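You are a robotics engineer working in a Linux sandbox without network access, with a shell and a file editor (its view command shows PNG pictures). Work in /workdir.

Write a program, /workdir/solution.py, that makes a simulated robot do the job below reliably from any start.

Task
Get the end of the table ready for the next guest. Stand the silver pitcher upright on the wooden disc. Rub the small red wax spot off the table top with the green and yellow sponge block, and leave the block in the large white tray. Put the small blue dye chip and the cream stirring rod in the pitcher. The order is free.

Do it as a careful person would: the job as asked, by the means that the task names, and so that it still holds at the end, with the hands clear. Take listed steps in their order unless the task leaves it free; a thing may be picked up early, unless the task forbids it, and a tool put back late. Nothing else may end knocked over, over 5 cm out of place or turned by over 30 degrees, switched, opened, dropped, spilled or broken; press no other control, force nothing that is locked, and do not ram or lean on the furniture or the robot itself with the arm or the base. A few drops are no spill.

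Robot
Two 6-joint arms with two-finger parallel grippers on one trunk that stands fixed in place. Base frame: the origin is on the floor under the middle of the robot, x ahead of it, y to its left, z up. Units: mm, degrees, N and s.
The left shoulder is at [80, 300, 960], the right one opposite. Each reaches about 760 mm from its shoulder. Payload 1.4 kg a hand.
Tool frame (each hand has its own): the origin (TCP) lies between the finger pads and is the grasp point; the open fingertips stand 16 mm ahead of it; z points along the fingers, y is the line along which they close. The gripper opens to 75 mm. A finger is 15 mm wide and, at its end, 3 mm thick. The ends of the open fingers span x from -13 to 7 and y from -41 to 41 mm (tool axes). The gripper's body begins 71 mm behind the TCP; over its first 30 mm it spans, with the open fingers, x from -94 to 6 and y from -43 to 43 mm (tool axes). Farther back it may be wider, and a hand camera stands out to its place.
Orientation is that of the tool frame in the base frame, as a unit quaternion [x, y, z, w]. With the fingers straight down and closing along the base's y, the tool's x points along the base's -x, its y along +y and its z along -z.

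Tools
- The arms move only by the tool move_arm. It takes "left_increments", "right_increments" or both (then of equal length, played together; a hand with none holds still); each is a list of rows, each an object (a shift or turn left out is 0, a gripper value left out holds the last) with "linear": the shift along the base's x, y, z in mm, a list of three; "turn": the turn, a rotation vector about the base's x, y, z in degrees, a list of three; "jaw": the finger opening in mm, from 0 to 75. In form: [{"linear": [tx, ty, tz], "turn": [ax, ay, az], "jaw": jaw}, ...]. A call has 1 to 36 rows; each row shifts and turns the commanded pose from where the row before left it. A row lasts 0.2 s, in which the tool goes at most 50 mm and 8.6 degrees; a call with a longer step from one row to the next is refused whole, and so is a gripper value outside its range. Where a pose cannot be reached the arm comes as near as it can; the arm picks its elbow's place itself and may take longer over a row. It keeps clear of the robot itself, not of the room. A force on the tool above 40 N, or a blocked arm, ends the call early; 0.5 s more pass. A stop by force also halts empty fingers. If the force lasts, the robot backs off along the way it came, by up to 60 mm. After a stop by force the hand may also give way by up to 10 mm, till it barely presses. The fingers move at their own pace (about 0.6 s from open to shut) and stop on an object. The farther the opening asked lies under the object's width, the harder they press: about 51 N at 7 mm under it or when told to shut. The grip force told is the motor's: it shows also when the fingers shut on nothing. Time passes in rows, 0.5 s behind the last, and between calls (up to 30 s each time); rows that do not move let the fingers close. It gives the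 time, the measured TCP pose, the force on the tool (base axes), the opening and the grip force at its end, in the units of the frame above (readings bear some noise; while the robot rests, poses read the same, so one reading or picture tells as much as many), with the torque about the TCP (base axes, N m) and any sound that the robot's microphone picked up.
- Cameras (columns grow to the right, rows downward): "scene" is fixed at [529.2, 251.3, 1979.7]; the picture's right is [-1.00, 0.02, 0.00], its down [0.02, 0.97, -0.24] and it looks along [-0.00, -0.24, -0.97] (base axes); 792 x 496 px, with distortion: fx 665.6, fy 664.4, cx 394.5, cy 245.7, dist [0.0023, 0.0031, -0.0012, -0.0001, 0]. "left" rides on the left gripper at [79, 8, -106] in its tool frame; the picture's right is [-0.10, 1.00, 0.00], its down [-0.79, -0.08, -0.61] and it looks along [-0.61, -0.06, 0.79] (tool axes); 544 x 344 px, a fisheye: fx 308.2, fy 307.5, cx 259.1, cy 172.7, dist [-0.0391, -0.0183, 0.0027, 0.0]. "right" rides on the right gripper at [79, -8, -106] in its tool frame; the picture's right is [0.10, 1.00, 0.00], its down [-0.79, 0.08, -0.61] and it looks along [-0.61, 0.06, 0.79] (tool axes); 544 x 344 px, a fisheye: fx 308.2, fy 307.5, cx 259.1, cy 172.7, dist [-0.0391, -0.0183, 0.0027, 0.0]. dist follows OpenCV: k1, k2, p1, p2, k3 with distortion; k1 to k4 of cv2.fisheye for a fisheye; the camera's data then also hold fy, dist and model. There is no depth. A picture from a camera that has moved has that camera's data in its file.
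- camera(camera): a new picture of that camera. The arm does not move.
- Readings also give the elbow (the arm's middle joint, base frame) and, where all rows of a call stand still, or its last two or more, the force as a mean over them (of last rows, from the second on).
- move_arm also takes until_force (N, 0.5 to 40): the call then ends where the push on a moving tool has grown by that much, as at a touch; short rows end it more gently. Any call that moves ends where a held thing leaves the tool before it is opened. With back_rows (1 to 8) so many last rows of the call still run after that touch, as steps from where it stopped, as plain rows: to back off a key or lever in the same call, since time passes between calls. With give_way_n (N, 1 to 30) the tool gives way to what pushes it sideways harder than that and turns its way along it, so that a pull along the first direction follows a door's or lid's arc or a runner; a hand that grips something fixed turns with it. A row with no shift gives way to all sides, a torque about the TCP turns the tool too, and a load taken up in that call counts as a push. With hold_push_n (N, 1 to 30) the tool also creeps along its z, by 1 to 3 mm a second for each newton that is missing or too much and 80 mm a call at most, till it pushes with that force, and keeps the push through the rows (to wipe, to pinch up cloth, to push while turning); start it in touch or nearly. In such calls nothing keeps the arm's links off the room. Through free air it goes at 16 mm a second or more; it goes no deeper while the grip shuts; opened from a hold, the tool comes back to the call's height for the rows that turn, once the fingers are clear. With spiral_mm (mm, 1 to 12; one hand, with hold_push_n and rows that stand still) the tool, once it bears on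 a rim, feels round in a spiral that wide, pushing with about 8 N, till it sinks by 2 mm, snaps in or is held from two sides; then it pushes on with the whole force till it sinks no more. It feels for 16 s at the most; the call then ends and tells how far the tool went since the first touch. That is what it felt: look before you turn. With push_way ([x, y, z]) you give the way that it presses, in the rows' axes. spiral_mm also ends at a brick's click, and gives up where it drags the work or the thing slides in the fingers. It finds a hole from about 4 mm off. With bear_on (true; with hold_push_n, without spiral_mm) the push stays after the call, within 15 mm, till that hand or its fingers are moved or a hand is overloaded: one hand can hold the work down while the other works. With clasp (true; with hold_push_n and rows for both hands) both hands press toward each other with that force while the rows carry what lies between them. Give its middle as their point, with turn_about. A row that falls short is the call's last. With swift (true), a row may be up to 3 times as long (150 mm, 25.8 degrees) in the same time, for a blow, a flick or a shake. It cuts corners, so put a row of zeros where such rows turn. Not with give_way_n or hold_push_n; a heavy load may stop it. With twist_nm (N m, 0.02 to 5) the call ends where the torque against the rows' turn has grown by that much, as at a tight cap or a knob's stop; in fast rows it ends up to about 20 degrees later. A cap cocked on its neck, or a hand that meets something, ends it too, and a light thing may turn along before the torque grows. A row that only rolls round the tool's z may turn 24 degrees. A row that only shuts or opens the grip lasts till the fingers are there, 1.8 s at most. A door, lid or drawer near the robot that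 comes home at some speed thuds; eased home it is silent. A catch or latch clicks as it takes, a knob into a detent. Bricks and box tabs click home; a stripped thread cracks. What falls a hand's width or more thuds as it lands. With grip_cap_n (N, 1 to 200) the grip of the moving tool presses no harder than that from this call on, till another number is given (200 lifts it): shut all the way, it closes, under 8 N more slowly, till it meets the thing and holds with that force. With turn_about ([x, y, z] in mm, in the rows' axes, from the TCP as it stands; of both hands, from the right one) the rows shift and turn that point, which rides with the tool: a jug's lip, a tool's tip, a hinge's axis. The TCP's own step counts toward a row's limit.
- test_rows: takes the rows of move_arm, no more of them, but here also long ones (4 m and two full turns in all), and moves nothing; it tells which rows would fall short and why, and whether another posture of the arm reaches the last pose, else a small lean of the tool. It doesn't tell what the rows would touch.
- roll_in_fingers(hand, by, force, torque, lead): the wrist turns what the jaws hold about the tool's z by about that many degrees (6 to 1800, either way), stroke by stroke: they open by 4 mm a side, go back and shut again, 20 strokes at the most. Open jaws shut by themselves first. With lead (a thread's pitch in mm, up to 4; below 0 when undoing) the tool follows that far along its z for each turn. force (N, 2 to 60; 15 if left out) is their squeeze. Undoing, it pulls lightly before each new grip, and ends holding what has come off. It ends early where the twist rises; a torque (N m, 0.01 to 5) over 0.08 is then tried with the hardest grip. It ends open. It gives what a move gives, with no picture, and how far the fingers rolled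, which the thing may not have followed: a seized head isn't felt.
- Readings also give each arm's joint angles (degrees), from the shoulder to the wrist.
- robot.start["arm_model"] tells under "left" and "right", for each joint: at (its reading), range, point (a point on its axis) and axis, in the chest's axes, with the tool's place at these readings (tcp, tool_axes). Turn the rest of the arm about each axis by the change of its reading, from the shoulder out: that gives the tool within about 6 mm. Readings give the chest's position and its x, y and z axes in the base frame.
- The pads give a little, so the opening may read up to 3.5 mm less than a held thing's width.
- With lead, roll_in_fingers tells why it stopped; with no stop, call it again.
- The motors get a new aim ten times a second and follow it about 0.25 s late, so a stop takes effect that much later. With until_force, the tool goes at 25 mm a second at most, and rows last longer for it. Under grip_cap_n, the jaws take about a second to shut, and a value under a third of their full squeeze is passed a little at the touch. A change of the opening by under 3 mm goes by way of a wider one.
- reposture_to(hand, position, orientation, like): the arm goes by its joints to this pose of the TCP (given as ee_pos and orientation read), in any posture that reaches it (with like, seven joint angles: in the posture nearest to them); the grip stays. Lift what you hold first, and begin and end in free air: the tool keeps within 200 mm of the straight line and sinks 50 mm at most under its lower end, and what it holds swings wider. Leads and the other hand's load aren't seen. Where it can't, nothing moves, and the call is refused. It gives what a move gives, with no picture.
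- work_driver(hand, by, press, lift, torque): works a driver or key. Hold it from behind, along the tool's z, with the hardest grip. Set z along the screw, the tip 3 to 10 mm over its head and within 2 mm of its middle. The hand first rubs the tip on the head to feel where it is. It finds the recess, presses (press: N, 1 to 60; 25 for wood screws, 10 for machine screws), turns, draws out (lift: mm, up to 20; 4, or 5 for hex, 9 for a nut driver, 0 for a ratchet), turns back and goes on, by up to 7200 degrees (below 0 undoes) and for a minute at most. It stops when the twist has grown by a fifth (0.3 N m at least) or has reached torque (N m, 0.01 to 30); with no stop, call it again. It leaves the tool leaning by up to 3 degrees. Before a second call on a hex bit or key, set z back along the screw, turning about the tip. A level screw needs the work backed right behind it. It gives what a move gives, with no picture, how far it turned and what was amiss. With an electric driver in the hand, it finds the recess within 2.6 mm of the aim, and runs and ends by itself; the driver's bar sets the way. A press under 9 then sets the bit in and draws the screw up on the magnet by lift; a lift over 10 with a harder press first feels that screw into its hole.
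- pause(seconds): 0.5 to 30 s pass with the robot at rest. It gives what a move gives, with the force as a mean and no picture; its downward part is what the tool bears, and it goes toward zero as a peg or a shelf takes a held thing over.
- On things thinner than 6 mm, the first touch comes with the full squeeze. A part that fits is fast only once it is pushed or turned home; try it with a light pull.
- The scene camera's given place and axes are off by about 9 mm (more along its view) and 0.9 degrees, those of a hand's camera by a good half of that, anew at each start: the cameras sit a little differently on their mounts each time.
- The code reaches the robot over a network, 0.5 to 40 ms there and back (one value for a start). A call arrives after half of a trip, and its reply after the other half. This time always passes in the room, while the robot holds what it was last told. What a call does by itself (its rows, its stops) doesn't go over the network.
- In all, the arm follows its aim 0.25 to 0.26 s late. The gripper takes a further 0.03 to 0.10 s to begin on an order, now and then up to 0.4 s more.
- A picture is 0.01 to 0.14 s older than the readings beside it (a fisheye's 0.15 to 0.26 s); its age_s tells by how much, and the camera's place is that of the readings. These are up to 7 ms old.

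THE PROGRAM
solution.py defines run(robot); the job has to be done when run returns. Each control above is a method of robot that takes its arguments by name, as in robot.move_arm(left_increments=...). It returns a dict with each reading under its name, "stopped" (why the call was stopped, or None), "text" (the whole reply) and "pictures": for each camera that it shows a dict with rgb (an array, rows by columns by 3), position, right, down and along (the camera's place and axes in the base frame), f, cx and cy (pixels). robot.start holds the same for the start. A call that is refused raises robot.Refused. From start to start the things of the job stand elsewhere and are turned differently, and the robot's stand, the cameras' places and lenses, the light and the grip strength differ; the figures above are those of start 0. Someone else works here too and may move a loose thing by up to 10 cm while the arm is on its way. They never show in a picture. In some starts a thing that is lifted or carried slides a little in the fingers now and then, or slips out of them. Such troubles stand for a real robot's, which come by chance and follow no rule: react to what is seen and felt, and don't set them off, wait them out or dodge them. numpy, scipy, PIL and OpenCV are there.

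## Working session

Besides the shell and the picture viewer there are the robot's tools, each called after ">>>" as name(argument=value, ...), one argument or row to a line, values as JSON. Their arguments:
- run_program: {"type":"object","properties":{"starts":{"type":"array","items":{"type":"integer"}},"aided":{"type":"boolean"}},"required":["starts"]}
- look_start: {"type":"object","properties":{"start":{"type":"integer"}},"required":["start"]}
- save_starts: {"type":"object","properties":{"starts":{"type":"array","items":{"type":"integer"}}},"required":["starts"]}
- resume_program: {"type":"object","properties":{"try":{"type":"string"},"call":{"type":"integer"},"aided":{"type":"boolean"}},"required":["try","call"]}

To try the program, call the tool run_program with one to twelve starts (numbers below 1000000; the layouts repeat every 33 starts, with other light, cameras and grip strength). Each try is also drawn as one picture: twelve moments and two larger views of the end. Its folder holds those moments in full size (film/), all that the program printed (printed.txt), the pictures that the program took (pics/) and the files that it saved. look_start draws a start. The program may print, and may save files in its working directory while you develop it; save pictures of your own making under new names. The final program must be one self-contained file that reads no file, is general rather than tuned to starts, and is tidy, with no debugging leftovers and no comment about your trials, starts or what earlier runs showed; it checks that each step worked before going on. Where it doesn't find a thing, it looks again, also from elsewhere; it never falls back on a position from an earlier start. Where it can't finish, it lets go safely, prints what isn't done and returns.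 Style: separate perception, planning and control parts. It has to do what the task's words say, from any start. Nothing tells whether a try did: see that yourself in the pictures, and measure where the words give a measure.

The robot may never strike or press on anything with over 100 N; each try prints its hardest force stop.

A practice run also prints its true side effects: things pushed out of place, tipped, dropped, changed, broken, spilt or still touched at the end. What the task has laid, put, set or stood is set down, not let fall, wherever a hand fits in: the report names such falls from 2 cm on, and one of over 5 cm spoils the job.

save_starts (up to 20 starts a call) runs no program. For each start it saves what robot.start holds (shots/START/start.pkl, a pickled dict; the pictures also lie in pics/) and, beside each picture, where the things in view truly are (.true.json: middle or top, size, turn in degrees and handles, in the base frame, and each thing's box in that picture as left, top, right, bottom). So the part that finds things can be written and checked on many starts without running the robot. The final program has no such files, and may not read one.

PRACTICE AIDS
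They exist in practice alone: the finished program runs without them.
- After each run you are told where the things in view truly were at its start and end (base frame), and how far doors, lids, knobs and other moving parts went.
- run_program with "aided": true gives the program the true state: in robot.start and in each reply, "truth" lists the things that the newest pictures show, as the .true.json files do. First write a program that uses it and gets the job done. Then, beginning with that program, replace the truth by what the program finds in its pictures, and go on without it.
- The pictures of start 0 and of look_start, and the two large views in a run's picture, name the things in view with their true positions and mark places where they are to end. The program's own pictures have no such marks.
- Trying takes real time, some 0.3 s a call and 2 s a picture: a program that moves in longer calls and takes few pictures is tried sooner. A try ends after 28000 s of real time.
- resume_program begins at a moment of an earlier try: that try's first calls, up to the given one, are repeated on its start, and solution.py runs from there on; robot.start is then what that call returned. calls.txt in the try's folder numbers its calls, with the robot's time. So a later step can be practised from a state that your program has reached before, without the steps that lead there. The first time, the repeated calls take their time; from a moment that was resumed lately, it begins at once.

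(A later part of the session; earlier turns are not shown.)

```bash
cd /workdir; cat parts/p3_world.py
```

```text
# What a picture is worth: how far off each group of numbers may be at first (shifts in mm, turns in degrees).
SCENE_SIGMA = (14, 14, 14, 0.7, 0.7, 0.8)
JOINT_SIGMA = (0.6, 2.0, 2.5, 2.5, 1.6, 3.0)
BASE_SIGMA = (4, 4, 2, 0.3, 0.3, 0.3)
MOUNT_SIGMA = (4, 4, 4, 0.4, 0.4, 0.4)
WOBBLE_SIGMA = (1.6, 1.6, 1.6, 0.4, 0.4, 0.4)

# The joints' play in degrees, and how far they bend per N m; the links' masses in kg.
JOINT_PLAY = np.array([0.2, 0.1, 0.1, 0.2, 0.2, 0.44])
JOINT_GIVE = np.array([0.0, 0.07, 0.05, 0.9, 1.1, 2.0])
LINK_MASSES = (1.3, 0.9, 0.45, 0.35, 0.6)
PITCHER_MASS = 0.3


def resting(shift, yaw):
    """The uncertainty of a thing that stands on a known level."""
    return shift, shift, 0.3, 0.05, 0.05, yaw


def arm_spheres(hand, joints):
    """Centres and radii of spheres that cover an arm from its shoulder to its wrist."""
    points = arm_chain(hand, joints)[1]
    shares = np.linspace(0, 1, 7)[:, None]
    links = [points[..., None, i, :] * (1 - shares) + points[..., None, i + 1, :] * shares for i in (1, 2)]
    return (np.concatenate(links + [points[..., 3:5, :]], -2),
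            np.concatenate([np.full(7, 48.0), np.linspace(60, 40, 7), [42.0, 42.0]]))


class World:
    """What is known of the cameras, the arms and the things; every picture refines all of it."""

    def __init__(self, readings):
        self.belief = Belief()
        self.belief.reset("scene", SCENE_SIGMA)
        for hand in SIDE:
            for group, sigma in (("joints", JOINT_SIGMA), ("base", BASE_SIGMA), ("mount", MOUNT_SIGMA),
                                 ("wobble", WOBBLE_SIGMA)):
                self.belief.reset((hand, group), sigma)
        self.anchors, self.holders, self.joints = {}, {}, {}
        self.spot = self.wax = self.tray_home = None
        self.seen_inside = set()
        self.random = np.random.default_rng(0)
        self.play = {hand: np.zeros(6) for hand in SIDE}
        self.read(readings)
        self.mounts = {hand: inverse(self.told[hand]) @ View(readings["pictures"][hand]).given for hand in SIDE}

    # ---- the arms

    def read(self, readings):
        """Takes in a reply of the robot."""
        self.readings = readings
        self.told = {hand: frame(readings[hand + "_ee_pos"],
                                 Rotation.from_quat(readings[hand + "_orientation"]).as_matrix()) for hand in SIDE}
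        for hand in SIDE:
            joints = np.delete(readings[hand + "_joint angles"], 2)
            step = joints - self.joints.get(hand, joints)
            self.joints[hand] = joints
            self.play[hand] = np.clip(self.play[hand] + step, -JOINT_PLAY, JOINT_PLAY)
            kept = np.exp(-np.abs(step).max() / 25)
            self.belief.fade((hand, "wobble"), kept, WOBBLE_SIGMA)

    def opening(self, hand):
        return self.readings[hand + "_opening"]

    def force(self, hand):
        return np.array(self.readings[hand + "_force"])

    def bending(self, hand, joints):
        """How far the arm's weight and its load bend the joints beyond their readings."""
        tool, points, axes = arm_chain(hand, joints)
        middles = [(points[..., i, :] + points[..., i + 1, :]) / 2 for i in (1, 2, 3, 4)]
        loads = list(zip(LINK_MASSES, middles + [place(tool, np.array([[-40.0, 0, -90]]))[..., 0, :]], range(1, 6)))
        if self.holders.get("pitcher") == hand:
            loads.append((PITCHER_MASS, (tool @ self.anchors["pitcher"])[..., :3, :] @ [0, 0, 50, 1], 5))
        torque = 0
        for mass, middle, last in loads:
            moment = (np.cross(middle[..., None, :] - points, -9.81e-3 * mass * UP) * axes).sum(-1)
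            torque = torque + moment * (np.arange(6) <= last)
        return JOINT_GIVE * torque

    def arm_frame(self, hand, state=None):
        base = frame(arm_base(hand))
        return base @ nudge(self.belief.get((hand, "base"), state)) @ inverse(base)

    def tool_at(self, hand, joints, state=None):
        """The tool's true pose at some joint readings."""
        true = joints + self.bending(hand, joints) + self.belief.get((hand, "joints"), state)
        return self.arm_frame(hand, state) @ tool_pose(hand, true)

    def rough_joints(self, hand, pose):
        """The joint readings for a true pose of the tool if nothing bent; NaN where it is out of reach."""
        return joints_for(hand, inverse(self.arm_frame(hand)) @ pose) - self.belief.get((hand, "joints"))

    def joints_to(self, hand, pose):
        """The joint readings at which the tool truly has a pose."""
        joints = self.rough_joints(hand, pose)
        return joints - self.bending(hand, joints)

    def tool(self, hand, state=None):
        """The tool's true pose now."""
        return self.tool_at(hand, self.joints[hand] - self.play[hand], state) @ \
            nudge(self.belief.get((hand, "wobble"), state))

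    # ---- the things

    def pose(self, thing, state=None):
        """Where a thing, or a hand's tool, is."""
        if thing in SIDE:
            return self.tool(thing, state)
        pose = self.anchors[thing] @ nudge(self.belief.get(thing, state))
        return self.pose(self.holders[thing], state) @ pose if thing in self.holders else pose

    def poses(self):
        return {thing: self.pose(thing) for thing in self.anchors}

    def put(self, thing, pose, sigma, holder=None):
        """Starts a thing's estimate anew, standing somewhere or riding with a hand or another thing."""
        self.forget(thing)
        self.anchors[thing] = inverse(self.pose(holder)) @ pose if holder else pose
        self.belief.reset(thing, sigma)
        if holder:
            self.holders[thing] = holder

    def forget(self, thing):
        self.anchors.pop(thing, None)
        self.holders.pop(thing, None)

    def let_go(self, thing, sigma):
        """Takes a thing to stand on whatever is under it, and so all that only rode with it in the tray."""
        poses = {name: self.pose(name) for name in [thing] + self.riding_with(thing) * (thing == "tray")}
        for name, pose in poses.items():
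            if name == thing or self.holders[name] == "tray":
                self.forget(name)
                z = TABLE_Z if name == "tray" else self.support_z(pose[:3, 3])
                self.put(name, standing(*pose[:2, 3], z, yaw_of(pose)), sigma, "tray" if name == "jar" else None)

    def held(self, hand):
        return next((thing for thing, holder in self.holders.items() if holder == hand), None)

    def riding_with(self, carrier):
        """All the things that move with a hand or a thing."""
        riders = [thing for thing, holder in self.holders.items() if holder == carrier]
        return riders + [thing for rider in riders for thing in self.riding_with(rider)]

    def support_z(self, point):
        """The height of what a thing would stand on at a place."""
        if "tray" in self.anchors and in_tray(self.pose("tray"), point):
            return TABLE_Z + TRAY_FLOOR
        if "disc" in self.anchors and np.linalg.norm(point[:2] - self.pose("disc")[:2, 3]) < DISC_RADIUS:
            return TABLE_Z + DISC_HEIGHT
        return TABLE_Z

    # ---- the pictures

    def camera_pose(self, camera, view, state=None):
        if camera == "scene":
            return view.given @ nudge(self.belief.get("scene", state))
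        return self.tool(camera, state) @ self.mounts[camera] @ nudge(self.belief.get((camera, "mount"), state))

    def view(self, camera, picture):
        """A picture placed by the present estimate, with the robot marked in it."""
        view = View(picture)
        view.camera, view.support = camera, {}
        view.pose = self.camera_pose(camera, view)
        for hand in SIDE if camera == "scene" else [camera]:
            tool, margin = self.tool(hand), 4
            for side in (1, -1):
                points = finger_points(self.opening(hand), side)
                view.hide(place(tool, points[points[:, 2] >= -10]), margin - 1)
                view.hide(place(tool, points[points[:, 2] <= -10]), margin)
            view.hide(place(tool, box((-94, 6), (-62, 62), (-62, -70))), margin)
            if camera == "scene":
                view.hide(place(tool, np.vstack([PALM, MOTORS])), margin)
                view.hide(place(tool, CAMERA_ARM), margin)
                centres, radii = arm_spheres(hand, self.joints[hand])
                discs = centres[:, None] + radii[:, None, None] * circle(1.0, 0, 12)
                for pair in zip(discs, discs[1:]):
                    view.hide(np.vstack(pair), margin)
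        if camera != "scene":
            view.hidden[int(0.885 * len(view.hidden)):] = 1
            view.hidden[view.rgb.max(2) < 4] = 1
        return view

    def relative_poses(self, view, names, state=None):
        """Where some things or hands are in a camera's frame."""
        to_camera = inverse(self.camera_pose(view.camera, view, state))
        return {name: to_camera @ self.pose(name, state) for name in set(names)}

    def fit(self, view, expected, state, reach):
        """Fits the belief to edges that are sought ever closer to the outlines expected of a state."""
        def misfits(states):
            relative = self.relative_poses(view, [e.thing for e in edges], states)
            return np.concatenate([e.misfit(relative[e.thing]) for e in edges], -1)

        for share in (1, 0.6, 0.35, 0.2, 0):
            view.pose = self.camera_pose(view.camera, view, state)
            edges = [outline.seek(int(max(3, share * reach[outline.thing]))) for outline in expected(state)]
            if not sum(len(e.points) for e in edges):
                break
            state, covariance = self.belief.solve(misfits, state, np.concatenate([e.width for e in edges]),
                                                  np.concatenate([e.weight for e in edges]))
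        else:
            self.belief.mean, self.belief.covariance = state, covariance
        view.pose = self.camera_pose(view.camera, view)

    def fit_mount(self, hand, picture):
        """Finds how a hand's camera sits on its mount, from the open fingers in its picture."""
        view = self.view(hand, picture)
        for reach in (28, 10):
            self.fit(view, lambda state: [finger_outline(view, hand, self.tool(hand, state))], self.belief.mean,
                     {hand: reach})

    def fit_things(self, view, things):
        """Fits the belief to the outlines of some things."""
        def expected(state):
            return outlines(view, {thing: self.pose(thing, state) for thing in self.anchors}, things)

        def score(states):
            relative = self.relative_poses(view, [o.thing for o in first], states)
            return sum(o.likeness(relative[o.thing]) for o in first)

        view.pose = self.camera_pose(view.camera, view)
        first, state = expected(self.belief.mean), self.belief.mean
        doubt = {thing: self.doubt_in_pixels(view, thing) for thing in things}
        if first and max(doubt[o.thing] for o in first) > 12:
            state = self.belief.most_likely(score, self.random)
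        self.fit(view, expected, state, {thing: min(doubt[thing], 16) for thing in things})
        view.support = self.support(view)

    def is_tracked(self, thing):
        """Glass, a squeezed sponge, and what is half hidden in the fingers or the pitcher show no sure outline."""
        return thing != "jar" and (thing not in self.holders or self.holders[thing] in SIDE and thing in ("pitcher", "rod"))

    def track(self, view):
        """Refines the belief by a picture; view.support tells how much of each outline was found."""
        things = [thing for thing in self.anchors if self.is_tracked(thing)]
        for thing in things:
            self.belief.loosen(thing, (0.5, 0.5, 0, 0, 0, 0.1 if thing in ("table", "tray") else 0.5))
        before = self.belief.mean, self.belief.covariance
        self.fit_things(view, things)
        if view.camera in SIDE and self.agreement(view) < 0.5:
            self.belief.mean, self.belief.covariance = before[0], before[1].copy()
            self.belief.loosen((view.camera, "wobble"), np.multiply(WOBBLE_SIGMA, 4))
            self.fit_things(view, things)
        present = [thing for thing in things if not self.is_absent(view, thing)]
        if present != things:
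            self.belief.mean, self.belief.covariance = before
            self.fit_things(view, present)
        return view

    def doubt_in_pixels(self, view, thing):
        """How far from its expected place in a picture a thing's outline may show."""
        corners = np.vstack(list(PIECES[thing].values())) if thing != "table" else box((0, 300), (-200, 200), (0,))
        corners = corners[np.linspace(0, len(corners) - 1, 8).astype(int)]
        ahead = unit(place(self.pose(thing), corners) - view.position) @ view.pose[:3, 2] > 0.5
        spread = self.belief.spread(lambda state: view.lens(place(self.relative_poses(view, [thing], state)[thing],
                                                                  corners)))
        return max(6, 3 * np.median(spread.max(1)[ahead])) if ahead.any() else 6

    def support(self, view):
        """For each thing: how many points of its outline fit the picture, and how many should show."""
        counts, relative = {}, self.relative_poses(view, self.anchors)
        for outline in outlines(view, self.poses(), self.anchors):
            fitting = np.abs(outline.seek(4).misfit(relative[outline.thing])) < 1 + 1.5 * outline.noise
            counts[outline.thing] = counts.get(outline.thing, 0) + np.array([fitting.sum(), outline.expected])
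        return counts

    @staticmethod
    def agreement(view):
        fitting, expected = sum(view.support.values(), np.array([1, 1]))
        return fitting / expected

    @staticmethod
    def fitting_share(view, thing):
        fitting, expected = view.support.get(thing, (0, 0))
        return fitting / (expected + 2)

    @staticmethod
    def is_absent(view, thing):
        fitting, expected = view.support.get(thing, (0, 0))
        return expected >= 8 and fitting < 0.35 * expected

    @staticmethod
    def is_present(view, thing):
        fitting, expected = view.support.get(thing, (0, 0))
        return fitting >= 8 and fitting >= 0.5 * expected

    def find(self, view, thing):
        """Where a search of a whole picture finds a thing, or None."""
        if thing == "table":
            return find_table(view)
        if thing == "jar":
            return find_jar(view, self.pose("tray")) if "tray" in self.anchors else None
        if thing in ("tray", "disc", "rod"):
            return {"tray": find_tray, "disc": find_disc, "rod": find_rod}[thing](view, self.pose("table"))
        finder = {"pitcher": find_pitcher, "sponge": find_sponge, "chip": find_chip}[thing]
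        return finder(view, self.pose("table"), self.support_z)

    def start_anew(self, view, thing, found):
        """Starts a thing's estimate from where a search has found it in a picture."""
        if thing == "jar":
            return self.put(thing, found, resting(4, 1), "tray")
        if thing == "tray" and thing in self.anchors and abs(wrap(yaw_of(found) - yaw_of(self.pose(thing)))) > 90:
            found = found @ standing(0, 0, 0, 180)
        self.put(thing, found, resting(200, 60))
        ends = np.array([[-1, 0, 0], [1, 0, 0]]) * {"table": 250, "tray": 180, "chip": 20}.get(thing, 80)
        pixels = view.pixels(place(found, ends))
        width = np.full(4, 6 * view.focal[0] / np.linalg.norm(found[:3, 3] - view.position))

        def misfits(states):
            return (view.lens(place(self.relative_poses(view, [thing], states)[thing], ends)) - pixels).reshape(-1, 4)

        self.belief.mean, self.belief.covariance = self.belief.solve(misfits, self.belief.mean, width, 1.0)

    def search(self, view, thing):
        """Searches a tracked picture for a thing, and takes the place found if its outline fits better there.

        Tells whether the picture shows the thing at all."""
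        if thing in ("chip", "rod") and self.search_pitcher(view, thing):
            return True
        found, share = self.find(view, thing), self.fitting_share(view, thing)
        if found is None:
            return self.is_present(view, thing)
        if thing not in self.anchors or thing == "jar":
            self.start_anew(view, thing, found)
        elif share < 0.8 or self.holders.get(thing) == "pitcher":
            trial = copy.deepcopy(self)
            trial.start_anew(view, thing, found)
            trial.fit_things(view, [name for name in trial.anchors if name == thing or name == "table"])
            better = self.fitting_share(view, thing) > max(share + 0.1, 0.6 if thing in self.holders else 0.4)
            if better:
                self.start_anew(view, thing, trial.pose(thing))
            self.fit_things(view, [name for name in self.anchors if name == thing and better or name == "table"])
            return better or flat_distance(found, self.pose(thing)) < 15 or self.is_present(view, thing)
        return True

    def search_pitcher(self, view, thing):
        """Whether a picture shows the chip or the rod inside the pitcher; if so, it is taken to be there."""
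        if "pitcher" not in self.anchors:
            return False
        pitcher = self.pose("pitcher")
        found = find_leaning_rod(view, pitcher) if thing == "rod" else pitcher if shows_chip_inside(view, pitcher) else None
        if found is not None:
            self.put(thing, found, resting(3, 3), "pitcher")
            self.seen_inside.add(thing)
        return found is not None

    def check_wax(self, view):
        """Finds the wax spot; once it is known, finds what is left of it whenever a picture shows all of its place."""
        table = self.pose("table")
        if self.spot is None:
            found = find_wax(view, table)
            self.spot = self.wax = None if found is None else place(inverse(table), found)
            return
        spot = place(table, self.spot)
        around = spot.mean(0) + 1.3 * (spot - spot.mean(0))
        if unobstructed(view, np.vstack([spot, around]), ("table", "table"), self.poses()).mean() > 0.98:
            self.wax = place(inverse(table), wax_left(view, table, spot))
```

```bash
cd /workdir; cat parts/p4_space.py parts/p6_arms.py
```

```text
# ======================================================================================
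# Planning: free space, and ways through it
# ======================================================================================

FAR = 45.0


def box_distance(points, middle, half, corner=0.0):
    """The signed distance from a box with rounded corners, in two or three dimensions."""
    beyond = np.abs(points - middle) - (np.asarray(half) - corner)
    return np.linalg.norm(np.maximum(beyond, 0), axis=-1) + np.minimum(beyond.max(-1), 0) - corner


def segment_distance(points, start, end):
    along, offset = np.subtract(end, start), points - start
    return np.linalg.norm(offset - np.clip(offset @ along / (along @ along), 0, 1)[..., None] * along, axis=-1)


def distance_to(thing, points):
    """The signed distance of points, given in a thing's frame, from its surface."""
    if thing == "table":
        return box_distance(points, (TABLE_LENGTH / 2, 0, -200), (TABLE_LENGTH / 2, TABLE_WIDTH / 2, 200))
    if thing == "stand":
        return box_distance(points, (0, 0, 450), (135, 480, 450))
    if thing == "sponge":
        return box_distance(points, (0, 0, SPONGE_HEIGHT / 2), np.array([SPONGE_LENGTH, SPONGE_WIDTH, SPONGE_HEIGHT]) / 2)
    if thing == "chip":
        return box_distance(points, (0, 0, 0), (CHIP_LENGTH / 2, CHIP_WIDTH / 2, CHIP_HEIGHT), 6)
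    if thing == "rod":
        tip, neck, end = rod_axis([-ROD_HALF + ROD_THIN, ROD_NECK + ROD_THICK, ROD_HALF - ROD_THICK])
        return np.minimum(segment_distance(points, tip, neck) - ROD_THIN, segment_distance(points, neck, end) - ROD_THICK)
    if thing == "tray":
        section = np.stack([box_distance(points[..., :2], 0, (TRAY_LENGTH / 2, TRAY_WIDTH / 2), 30), points[..., 2]], -1)
        foot = (-TRAY_SLOPE - 2, 0)
        return np.minimum(segment_distance(section, (-4, TRAY_HEIGHT - 4), foot),
                          segment_distance(section, foot, (-TRAY_WIDTH, 0))) - TRAY_FLOOR
    section = np.stack([np.hypot(points[..., 0], points[..., 1]), points[..., 2]], -1)
    if thing == "disc":
        return box_distance(section, 0, (DISC_RADIUS, DISC_HEIGHT))
    if thing == "jar":
        return np.minimum(box_distance(section, 0, (JAR_RADIUS + 5, JAR_HEIGHT)),
                          box_distance(section, 0, (WICK_RADIUS + 8, WICK_HEIGHT)))
    foot, (inner, outer), (low, high) = (PITCHER_RADIUS - 1.5, 1.5), HANDLE_X, HANDLE_Z
    return np.minimum.reduce([
        segment_distance(section, foot, (PITCHER_LIP - 1.5, PITCHER_HEIGHT - 1.5)) - 1.5,
        segment_distance(section, foot, (0, 1.5)) - 1.5,
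        segment_distance(points, (-PITCHER_LIP, 0, PITCHER_HEIGHT - 12), (-PITCHER_LIP - 5, 0, PITCHER_HEIGHT - 4)) - 4,
        box_distance(points, ((inner + outer) / 2, 0, (low + high) / 2),
                     ((outer - inner) / 2, HANDLE_HALF_WIDTH, (high - low) / 2)),
        box_distance(points, ((PITCHER_LIP + outer) / 2, 0, high - 6), ((outer - PITCHER_LIP) / 2, HANDLE_HALF_WIDTH, 6)),
        box_distance(points, (PITCHER_LIP + 5, 0, high - 16), (6, HANDLE_HALF_WIDTH + 2, 17))])


def padded(points, radius):
    """Spheres as rows of x, y, z and radius."""
    return np.column_stack([points, np.broadcast_to(radius, len(points))])


ROD_STATIONS = np.linspace(-ROD_HALF + ROD_THIN, ROD_HALF - ROD_THICK, 36)

# Spheres that stand for each thing while it is carried, and how far each thing extends from its origin.
BODIES = {
    "sponge": padded(box(np.linspace(-1, 1, 9), np.linspace(-1, 1, 7), (0, 1, 2))
                     * [SPONGE_LENGTH / 2, SPONGE_WIDTH / 2, SPONGE_HEIGHT / 2], 0),
    "chip": padded(PIECES["chip"]["chip"], 0),
    "rod": padded(rod_axis(ROD_STATIONS), np.where(ROD_STATIONS > ROD_NECK, ROD_THICK, ROD_THIN)),
    "pitcher": padded(np.vstack([circle(r, z, 32) for r, z in ((20, 0), (40, 0), (PITCHER_RADIUS, 0), (60, 18),
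                                                               (60.5, 36), (61, 70), (PITCHER_LIP, PITCHER_HEIGHT))]
                                + [box(HANDLE_X, (-HANDLE_HALF_WIDTH, HANDLE_HALF_WIDTH), np.linspace(*HANDLE_Z, 7))]), 0),
    "tray": padded(np.vstack([padded(along_polygon(ring(TRAY_LENGTH - inset, TRAY_WIDTH - inset, 30, 0), 10)[0], z)
                              for inset, z in ((2 * TRAY_SLOPE, 2), (TRAY_SLOPE, 20), (0, TRAY_HEIGHT - 4))]), 0),
}
EXTENT = {"table": np.inf, "stand": np.inf, "tray": 245, "pitcher": 160, "disc": 62, "jar": 130, "sponge": 64,
          "chip": 20, "rod": 92}


# The hand as spheres in the tool's frame, padded more where its shape and place are less sure.
HAND_BODY = np.vstack([padded(PALM, 5), padded(MOTORS, 7), padded(CAMERA_ARM, 6)])
HAND_CORNERS = np.vstack([padded(box((-94, 6), (-43, 43), (-71,)), 5), padded(CAMERA_ARM[-12:], 6)])


def finger_spheres(opening):
    fingers = np.vstack([finger_points(opening, side) for side in (1, -1)])
    return padded(fingers, np.interp(fingers[:, 2], (-60, 6), (3, 0)))


def carried_spheres(world, hand):
    """The spheres of a hand and of all that rides with it, in its tool's frame."""
    spheres = [HAND_BODY, finger_spheres(world.opening(hand))]
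    for thing in world.riding_with(hand):
        relative = inverse(world.tool(hand)) @ world.pose(thing)
        spheres.append(padded(place(relative, BODIES[thing][:, :3]), BODIES[thing][:, 3]))
    return np.vstack(spheres)


class Space:
    """The room for one arm among some things, the other arm being parked."""

    def __init__(self, world, hand, poses=None, without=()):
        self.world, self.hand = world, hand
        poses = world.poses() if poses is None else poses
        self.poses = {thing: pose for thing, pose in {**poses, "stand": np.eye(4)}.items() if thing not in without}

    def gaps(self, points, radii):
        """For each set of spheres, its least distance from the things."""
        gaps = np.full(points.shape[:-1], FAR)
        radii = np.broadcast_to(radii, gaps.shape)
        for thing, pose in self.poses.items():
            if np.isfinite(EXTENT[thing]):
                near = np.square(points - pose[:3, 3]).sum(-1) < np.square(EXTENT[thing] + FAR + radii)
            else:
                near = points[..., 2] < TABLE_Z + FAR + radii
            distance = distance_to(thing, (points[near] - pose[:3, 3]) @ pose[:3, :3]) - radii[near]
            gaps[near] = np.minimum(gaps[near], distance)
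        return gaps.min(-1)

    def body_gaps(self, poses, spheres):
        """The clearance of some spheres that ride in each of some frames."""
        flat = poses.reshape(-1, 4, 4)
        gaps = [self.gaps(place(flat[i:i + 400], spheres[:, :3]), spheres[:, 3]) for i in range(0, len(flat), 400)]
        return np.concatenate(gaps + [[]]).reshape(poses.shape[:-2])

    def arm_gaps(self, joints, spheres):
        """The clearance of the arm, and of spheres that ride with its tool, at some joint readings."""
        joints = np.nan_to_num(joints)
        centres, radii = arm_spheres(self.hand, joints)
        return np.minimum(self.body_gaps(self.world.tool_at(self.hand, joints), spheres),
                          self.gaps(centres[..., 3:, :], radii[3:] + 5))

    def route(self, start, goal):
        """Joint readings along a short and free way between two postures, or None.

        A load is kept over the table where that can be done, and the pitcher is kept upright."""
        spheres, load = carried_spheres(self.world, self.hand), self.world.held(self.hand)
        grip = inverse(self.world.tool(self.hand)) @ self.world.pose(load or self.hand)
        ways = self.arcs(start, goal, grip if load == "pitcher" else None)
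        tools = tool_pose(self.hand, ways)
        places = tools[..., :3, 3]
        steps = np.linalg.norm(np.diff(places, axis=1), axis=-1) + 1.5 * np.abs(np.diff(ways, axis=1)).max(-1)
        lengths = steps.sum(1) + 20 * np.maximum(6 - leeway(ways).min(1), 0)
        if load:
            lengths += 2 * (steps * ~over_table(self.poses["table"], (tools @ grip)[:, 1:, :3, 3], 25)).sum(1)
        ample, end_gaps = 22 if load == "pitcher" else 32, self.arm_gaps(np.array([start, goal]), spheres)
        best, least = None, np.inf
        for index in np.argsort(lengths):
            if lengths[index] >= least:
                break
            apart = np.linalg.norm(places[index, :, None] - places[index, [0, -1]], axis=-1)
            enough = (end_gaps - 2 + 0.25 * apart).min(1)
            for every in (4, 1):
                gaps = self.arm_gaps(ways[index, ::every], spheres)
                margin = gaps[gaps < enough[::every]].min(initial=ample)
                cost = lengths[index] + 20 * (ample - margin) if margin >= 7 else np.inf
                if cost >= least:
                    break
            else:
                best, least = ways[index], cost
        return best

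    def arcs(self, start, goal, upright):
        """Ways between two postures that bulge upward and toward the arm's base, the hand leaning more on them."""
        leans = (0, 15, 32) if upright is None else (0, 8)
        up, inward, lean, late, early = np.array(list(itertools.product(
            (0, 20, 45, 80, 130, 190), (0, 40, 100, 180), leans, (0, 0.2), (0, 0.2)))).T[..., None, None]
        time = np.linspace(0, 1, 49)[:, None]
        share = np.clip((time - late) / (1 - late - early), 0, 1)
        bulge = np.sin(np.pi / 2 * np.minimum(np.minimum(time, 1 - time) / 0.3, 1))
        tools, ends = tool_pose(self.hand, start + share * (goal - start)), tool_pose(self.hand, np.array([start, goal]))
        outward = unit((tools[..., :3, 3] - arm_base(self.hand)) * [1, 1, 0])
        tools[..., 2:3, 3] = ends[0, 2, 3] + share * (ends[1, 2, 3] - ends[0, 2, 3])
        tools[..., :3, 3] += bulge * (up * UP - inward * outward)
        turns = np.cross(outward, UP) * lean * bulge
        if upright is not None:
            first, last = (ends @ upright)[:, :3, 2]
            turns += np.degrees(np.cross((tools @ upright)[..., :3, 2], first + share * (last - first)))
        tools[..., :3, :3] = from_rotvec(turns.reshape(-1, 3)).reshape(turns.shape + (3,)) @ tools[..., :3, :3]
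        ways = joints_for(self.hand, tools)
        least = min(2, leeway(start), leeway(goal)) - 0.5
        return ways[(leeway(ways).min(1) >= least) & (np.abs(np.diff(ways, axis=1)).max((1, 2)) < 15)]


def leeway(joints):
    """How far joint readings are from the arm's limits, in degrees or in steps of 2 mm of reach."""
    bend = np.radians(np.maximum(joints[..., 2] - STRAIGHT_ELBOW, 0))
    reach = (np.linalg.norm(UPPER_ARM) + np.linalg.norm(FOREARM)) * (1 - np.cos(bend / 2))
    limits = np.minimum(joints - JOINT_LOW, JOINT_HIGH - joints).min(-1)
    return np.nan_to_num(np.minimum(limits, reach / 2), nan=-99)


# ======================================================================================
# Control: moving an arm
# ======================================================================================

class Trouble(Exception):
    """A step did not go as planned."""


# The longest row, in mm and degrees, at each pace.
QUICK, STEADY, GENTLE = (32.0, 7.0), (16.0, 4.0), (7.0, 2.0)
MOST_ROWS = 36

# The joints' stiffness in N m a degree, and how many degrees friction lets them trail.
STIFFNESS = np.radians([80, 80, 80, 10, 10, 10])
STICTION = np.array([0.16, 0.58, 0.5, 0.38, 0.33, 0.27])


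class Arm:
    """One arm.  Its joints are soft, so they are aimed beyond where they should be by what friction and
    the load take, and by a bounded trim that is learnt from where they come to rest."""

    def __init__(self, robot, world, hand):
        self.robot, self.world, self.hand = robot, world, hand
        self.aim, self.wanted = world.told[hand], world.joints[hand]
        self.lead, self.trim, self.load_trim = np.zeros(6), np.zeros(6), None
        self.force, self.lever = np.zeros(3), np.zeros(3)

    def send(self, rows, **options):
        for first in range(0, len(rows), MOST_ROWS):
            try:
                reply = self.robot.move_arm(**{self.hand + "_increments": rows[first:first + MOST_ROWS]}, **options)
            except self.robot.Refused as refusal:
                raise Trouble(f"a move was refused: {refusal}")
            self.world.read(reply)
            if reply["stopped"]:
                self.wanted, self.lead = self.world.joints[self.hand], np.zeros(6)
                self.aim = tool_pose(self.hand, self.aimed_joints(self.wanted))
                raise Trouble(f"the {self.hand} arm was stopped: {reply['stopped']}")
            if self.has_lost_its_load() and "jaw" not in rows[0]:
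                raise Trouble(f"the {self.world.held(self.hand)} has slipped out of the fingers")

    def has_lost_its_load(self):
        load = self.world.held(self.hand)
        return load is not None and self.world.opening(self.hand) < HOLDS[load].widths[0]

    def aimed_joints(self, joints):
        """What the joints must be told for them to stand at some readings."""
        tool, points, axes = arm_chain(self.hand, joints)
        torque = (np.cross(place(tool, self.lever[None]) - points, self.force / 1000) * axes).sum(-1)
        aimed = joints + self.lead + self.trim + torque / STIFFNESS + (0 if self.load_trim is None else self.load_trim)
        return np.clip(aimed, np.maximum(JOINT_LOW, [-180, -180, STRAIGHT_ELBOW + 6, -180, -180, -180]), JOINT_HIGH)

    def rows_to(self, aim, pace=(45.0, 8.0)):
        shift, angle = gap_between(self.aim, aim)
        poses = between(self.aim, aim, np.linspace(0, 1, int(max(shift / pace[0], angle / pace[1])) + 2))
        self.aim = aim
        return [{"linear": (b - a)[:3, 3].tolist(), "turn": to_rotvec(b[:3, :3] @ a[:3, :3].T).tolist()}
                for a, b in zip(poses, poses[1:])]

    def paced(self, postures, pace):
        """A posture for each row of a move through some postures, easing in and out."""
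        corners = np.vstack([self.wanted, postures])
        if np.isnan(corners).any():
            raise Trouble(f"a pose is out of the {self.hand} arm's reach")
        dense = np.vstack([corners[:1]] + [np.linspace(a, b, int(np.abs(b - a).max() * 3) + 2)[1:]
                                           for a, b in zip(corners, corners[1:])])
        poses = tool_pose(self.hand, dense)
        shift, angle = gap_between(poses[:-1], poses[1:])
        spent = np.append(0, np.cumsum(np.maximum(shift / pace[0], angle / pace[1]) + 1e-9))
        count = int(spent[-1] + 1.8)
        steps = np.minimum(np.minimum(np.arange(1, count + 1), np.arange(count, 0, -1)) / 2, 1)
        return np.stack([np.interp(np.cumsum(steps) * spent[-1] / steps.sum(), spent, column) for column in dense.T], 1)

    def follow(self, postures, pace, learn=0.4):
        """Moves through postures and comes to rest; a share of the error that is left goes into the trim."""
        rows = []
        for joints in self.paced(postures, pace):
            self.lead = np.clip(self.lead + 4 * (joints - self.wanted), -STICTION, STICTION)
            self.wanted = joints
            rows += self.rows_to(tool_pose(self.hand, self.aimed_joints(joints)))
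        self.send(rows + [{}, {}])
        error = learn * (self.wanted - self.world.joints[self.hand])
        if self.load_trim is None:
            self.trim = np.clip(self.trim + error, -2, 2)
        else:
            self.load_trim = np.clip(self.load_trim + error, -4, 4)
        self.wanted = self.world.joints[self.hand]

    def line_to(self, target):
        """The postures on a straight move of the tool."""
        tool = self.world.tool(self.hand)
        shift, angle = gap_between(tool, target)
        joints = self.world.joints_to(self.hand, between(tool, target, np.linspace(0, 1, int(max(shift, 4 * angle) / 10) + 2)))
        return joints[1:] + np.nan_to_num(self.world.joints[self.hand] - joints[0])

    def move(self, target, pace=STEADY, within=None, learn=0.4):
        """Moves the tool in a straight line, and then corrects its place till it is within so many mm."""
        self.follow(self.line_to(target), pace, learn)
        for _ in range(3 if within else 0):
            shift, angle = gap_between(self.world.tool(self.hand), target)
            if shift < within and angle < 1.2:
                break
            self.follow(self.line_to(target), GENTLE, learn=0.6)

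    def travel(self, goal, short=0.0):
        """Goes by a free way to a posture, or stops so many mm short of it."""
        world, hand = self.world, self.hand
        space = Space(world, hand, without=world.riding_with(hand))
        route = None if np.isnan(goal).any() else space.route(self.wanted, goal)
        if route is None:
            raise Trouble(f"the {hand} arm has no free way")
        beyond = np.flatnonzero(gap_between(tool_pose(hand, route), tool_pose(hand, goal))[0] >= short)
        if len(beyond):
            self.follow(route[:beyond[-1] + 1], QUICK if world.held(hand) is None else STEADY)

    def exert(self, force, lever=(0, 0, 0)):
        """From now on the tool pushes with a force, which acts at a point of its frame."""
        self.force, self.lever, self.load_trim = np.array(force, float), np.array(lever, float), np.zeros(6)

    def relax(self):
        """Eases off till the tool pushes on nothing."""
        self.force, self.lead, self.load_trim = np.zeros(3), np.zeros(6), None
        self.send(self.rows_to(tool_pose(self.hand, self.aimed_joints(self.wanted)), GENTLE) + [{}, {}])
        self.wanted = self.world.joints[self.hand]

    def set_jaws(self, opening, squeeze=200):
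        """Opens or shuts the fingers, and tells the opening that they came to."""
        self.send([{"jaw": float(opening)}, {}, {}], grip_cap_n=squeeze)
        return self.world.opening(self.hand)
```

```bash
cd /workdir; cat parts/p7_job.py
```

```text
# ======================================================================================
# The job
# ======================================================================================

THINGS = ("table", "tray", "disc", "pitcher", "jar", "sponge", "chip", "rod")
IN_HAND_SIGMA = {"pitcher": (2, 2, 2, 1.5, 1.5, 2), "rod": (3, 3, 3, 4, 4, 4)}
MOST_STEPS, MOST_WIPES = 26, 4


class Moved(Trouble):
    """A thing is not where it was last seen."""


def parked(hand):
    return joints_for(hand, aimed_tool(hand, [300, 450 * SIDE[hand], 1100], 25))


class Job:
    """Looks, takes the step that the strategy chooses, and looks again, till nothing is left to do."""

    def __init__(self, robot):
        self.robot, self.world = robot, World(robot.start)
        self.arms = {hand: Arm(robot, self.world, hand) for hand in SIDE}
        self.failures = []

    def planner(self):
        return Strategy(self.world, self.failures)

    def run(self):
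        """Tells what is left undone."""
        self.prepare()
        for _ in range(MOST_STEPS):
            step = self.planner().next_step()
            if not step.hand:
                break
            self.attempt(step)
        if self.planner().tray_back(last=True).hand:
            self.attempt(self.planner().tray_back(last=True))
        return self.planner().undone()

    def attempt(self, step):
        try:
            self.carry_out(step)
        except Trouble as trouble:
            print(f"With the {step.thing}: {trouble}.")
            self.failures.append(step)
            self.recover(step.hand)
        self.park(step.hand)
        self.survey()

    # ---- looking

    def view(self, camera):
        """A new picture, placed by the present estimate."""
        return self.world.view(camera, self.robot.camera(camera=camera)["pictures"][camera])

    def look(self, camera):
        """A new picture that has refined the estimate."""
        return self.world.track(self.view(camera))

    def prepare(self):
        """Gets the arms out of the scene camera's way, finds the things, and matches each arm with them."""
        world = self.world
        for hand, arm in self.arms.items():
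            world.fit_mount(hand, self.robot.start["pictures"][hand])
            rise = arm.line_to(shifted(world.tool(hand), (990 - world.tool(hand)[2, 3]) * UP))
            arm.follow(np.vstack([rise[leeway(rise) > 2], parked(hand)]), QUICK)
        for _ in range(3):
            view = self.view("scene")
            if world.search(view, "table"):
                break
        else:
            raise Trouble("the table is not to be seen")
        for thing in THINGS[1:]:
            world.search(view, thing)
        world.check_wax(world.track(view))
        for hand in SIDE:
            for posture in self.planner().lookouts(hand)[:2]:
                self.arms[hand].travel(posture)
                self.look(hand)
            self.park(hand)
        self.survey()

    def survey(self):
        """Finds every thing anew with the scene camera, and what it does not show with the hands' cameras."""
        world, view = self.world, self.look("scene")
        for thing in THINGS[1:]:
            if not world.search(view, thing) and world.is_absent(view, thing) and thing in ("pitcher", "sponge", "chip", "rod") \
                    and thing not in world.holders:
                world.forget(thing)
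        world.check_wax(view)
        for hand in SIDE:
            for posture in self.planner().lookouts(hand) if self.missing() else ():
                if self.missing():
                    self.seek(hand, posture)
            self.park(hand)

    def missing(self):
        return [thing for thing in THINGS if thing not in self.world.anchors and thing != "jar"] + \
            ["wax"] * (self.world.spot is None)

    def seek(self, hand, posture):
        try:
            self.arms[hand].travel(posture)
        except Trouble:
            return
        for camera in (hand, "scene"):
            view = self.look(camera)
            for thing in self.missing():
                self.world.check_wax(view) if thing == "wax" else self.world.search(view, thing)

    def confirm(self, hand, thing):
        """Looks with a hand's camera, and makes sure that a thing is still in its place."""
        if self.world.is_absent(self.look(hand), thing) and self.has_moved(thing):
            raise Moved(f"the {thing} is not where it was")

    def has_moved(self, thing):
        """Whether the scene camera shows a thing elsewhere, or shows its place empty."""
        before, view = self.world.pose(thing), self.look("scene")
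        shown = self.world.search(view, thing)
        return flat_distance(before, self.world.pose(thing)) > 10 or not shown and self.world.is_absent(view, thing)

    # ---- handling

    def park(self, hand):
        if np.abs(self.world.joints[hand] - parked(hand)).max() > 4:
            self.arms[hand].travel(parked(hand))

    def carry_out(self, step):
        self.pick(step)
        if step.thing == "tray":
            self.slide_tray(step)
            return
        if len(step.stations) > 1:
            self.wipe(step.hand)
        self.put_down(step.hand, step.stations[-1])

    def pick(self, step):
        world, thing, hand = self.world, step.thing, step.hand
        arm, hold = self.arms[hand], HOLDS[thing]

        def target(back):
            return world.pose(thing) @ step.grip @ frame((0, 0, -back))

        arm.set_jaws(hold.before)
        arm.travel(self.planner().viewpoint(hand, target(0)))
        self.confirm(hand, thing)
        arm.travel(world.joints_to(hand, target(STAND_OFF)))
        self.confirm(hand, thing)
        arm.move(target(STAND_OFF / 2), GENTLE, within=2.5)
        arm.move(target(0), GENTLE, within=2)
        if not hold.widths[0] < arm.set_jaws(0, hold.squeeze) < hold.widths[1]:
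            raise Trouble("the grip missed")
        planner = self.planner()
        lifted = planner.lifted(hand, thing, step.tip) @ step.grip
        world.put(thing, world.pose(thing), IN_HAND_SIGMA.get(thing, resting(3, 3)), hand)
        if thing == "tray":
            for rider in set(planner.load("tray")) - set(world.holders):
                world.put(rider, planner.poses[rider], resting(3, 3), "tray")
            return
        if thing == "pitcher":
            arm.exert(9.81 * PITCHER_MASS * UP, world.anchors["pitcher"][:3] @ [0, 0, 50, 1])
        arm.move(lifted, GENTLE, within=5)
        if world.is_tracked(thing):
            self.look(hand)

    def tool_for(self, hand, station, pose):
        """The tool's pose that brings its load to a pose of a station."""
        world = self.world
        grip = np.eye(4) if station.of_tool else inverse(world.pose(world.held(hand))) @ world.tool(hand)
        return world.pose(station.base) @ pose @ grip

    def bring(self, hand, station):
        """Brings a hand's load to the entry of the best goal, also if the station has been moved meanwhile."""
        world, arm = self.world, self.arms[hand]
        for _ in range(3):
            choice = self.planner().goal_for_load(hand, station)
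            if choice is None:
                raise Trouble("no place for it is in reach")
            entry, goal = station.entries[choice], station.goals[choice]
            for short in (130, 0) if station.base != "table" else (0,):
                arm.travel(world.joints_to(hand, self.tool_for(hand, station, entry)), short)
                self.look(hand)
                if station.base != "table" and self.has_moved(station.base):
                    break
            else:
                arm.move(self.tool_for(hand, station, entry), GENTLE, within=2.5)
                return entry, goal
        raise Moved(f"the {station.base} is not where it was")

    def put_down(self, hand, station):
        world, arm, thing = self.world, self.arms[hand], self.world.held(hand)
        entry, goal = self.bring(hand, station)
        arm.move(self.tool_for(hand, station, between(entry, goal, [0.7])[0]), GENTLE, within=2.5)
        arm.move(self.tool_for(hand, station, goal), GENTLE, learn=0)
        arm.relax()
        arm.set_jaws(HOLDS[thing].after)
        if station.of_tool:
            world.put(thing, world.pose("pitcher"), resting(3, 3), "pitcher")
            arm.move(self.tool_for(hand, station, entry), GENTLE)
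        else:
            world.put(thing, world.pose(station.base) @ goal, resting(6, 6), "pitcher" if station.base == "pitcher" else None)
            arm.move(world.tool(hand) @ BACKED_OFF, GENTLE)
        if station.base == "pitcher":
            world.search_pitcher(self.look(hand), thing)

    def wipe(self, hand):
        """Presses the sponge on the wax and rubs in circles."""
        world, arm = self.world, self.arms[hand]
        station = self.planner().wax_station()
        down = self.tool_for(hand, station, self.bring(hand, station)[1])
        room = self.planner().room_around("sponge", shifted(world.pose("sponge"), down[:3, 3] - world.tool(hand)[:3, 3]))
        arm.move(down, GENTLE, learn=0)
        arm.exert(-5 * UP)
        turns = np.radians(np.arange(0, 1081, 30))
        radii = np.clip(room - 10, 6, 22) * np.minimum(1, np.minimum(turns, turns[::-1]))
        strokes = np.stack([radii * np.cos(turns), radii * np.sin(turns), 0 * turns], 1)
        arm.follow(world.joints_to(hand, frame(down[:3, 3] + strokes, down[:3, :3])), STEADY, learn=0)
        arm.relax()
        arm.move(shifted(down, 30 * UP))

    def slide_tray(self, step):
        world, hand, arm, station = self.world, step.hand, self.arms[step.hand], step.stations[0]
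        if world.tray_home is None:
            world.tray_home = inverse(world.pose("table")) @ world.pose("tray")
        arm.exert((0, 0, 0))
        arm.move(self.tool_for(hand, station, station.goals[step.choices[0]]), GENTLE, within=15, learn=0.7)
        arm.relax()
        arm.set_jaws(HOLDS["tray"].after)
        world.let_go("tray", resting(10, 5))
        arm.move(world.tool(hand) @ BACKED_OFF, GENTLE)

    # ---- after trouble

    def recover(self, hand):
        """Sets down what a hand still holds, and draws the hand clear."""
        world, arm, thing = self.world, self.arms[hand], self.world.held(hand)
        if thing and thing != "tray" and not arm.has_lost_its_load():
            try:
                arm.move(shifted(world.tool(hand), 15 * UP), GENTLE)
                return self.put_down(hand, self.planner().table_station(thing))
            except Trouble as trouble:
                print(f"In setting the {thing} down: {trouble}.")
        if world.held(hand):
            self.release(hand)
        arm.set_jaws(max(world.opening(hand), 40))
        arm.move(self.planner().way_out(hand), GENTLE)

    def release(self, hand):
        """Lowers a load on the spot if it is still in the fingers, and takes it to stand there."""
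        world, arm, thing = self.world, self.arms[hand], self.world.held(hand)
        try:
            if not arm.has_lost_its_load():
                lowest = place(world.pose(thing), BODIES[thing][:, :3])[:, 2].min()
                arm.move(shifted(world.tool(hand), (world.support_z(world.pose(thing)[:3, 3]) - lowest) * UP), GENTLE)
        except Trouble as trouble:
            print(f"In lowering the {thing}: {trouble}.")
        world.let_go(thing, resting(20, 20))
        arm.relax()
        arm.set_jaws(HOLDS[thing].after)


def run(robot):
    job = Job(robot)
    try:
        undone = job.run()
    except Trouble as trouble:
        undone = [str(trouble)] + (job.planner().undone() if "table" in job.world.anchors else [])
    print("Not done: " + "; ".join(undone) + "." if undone else "The job is done.")
```

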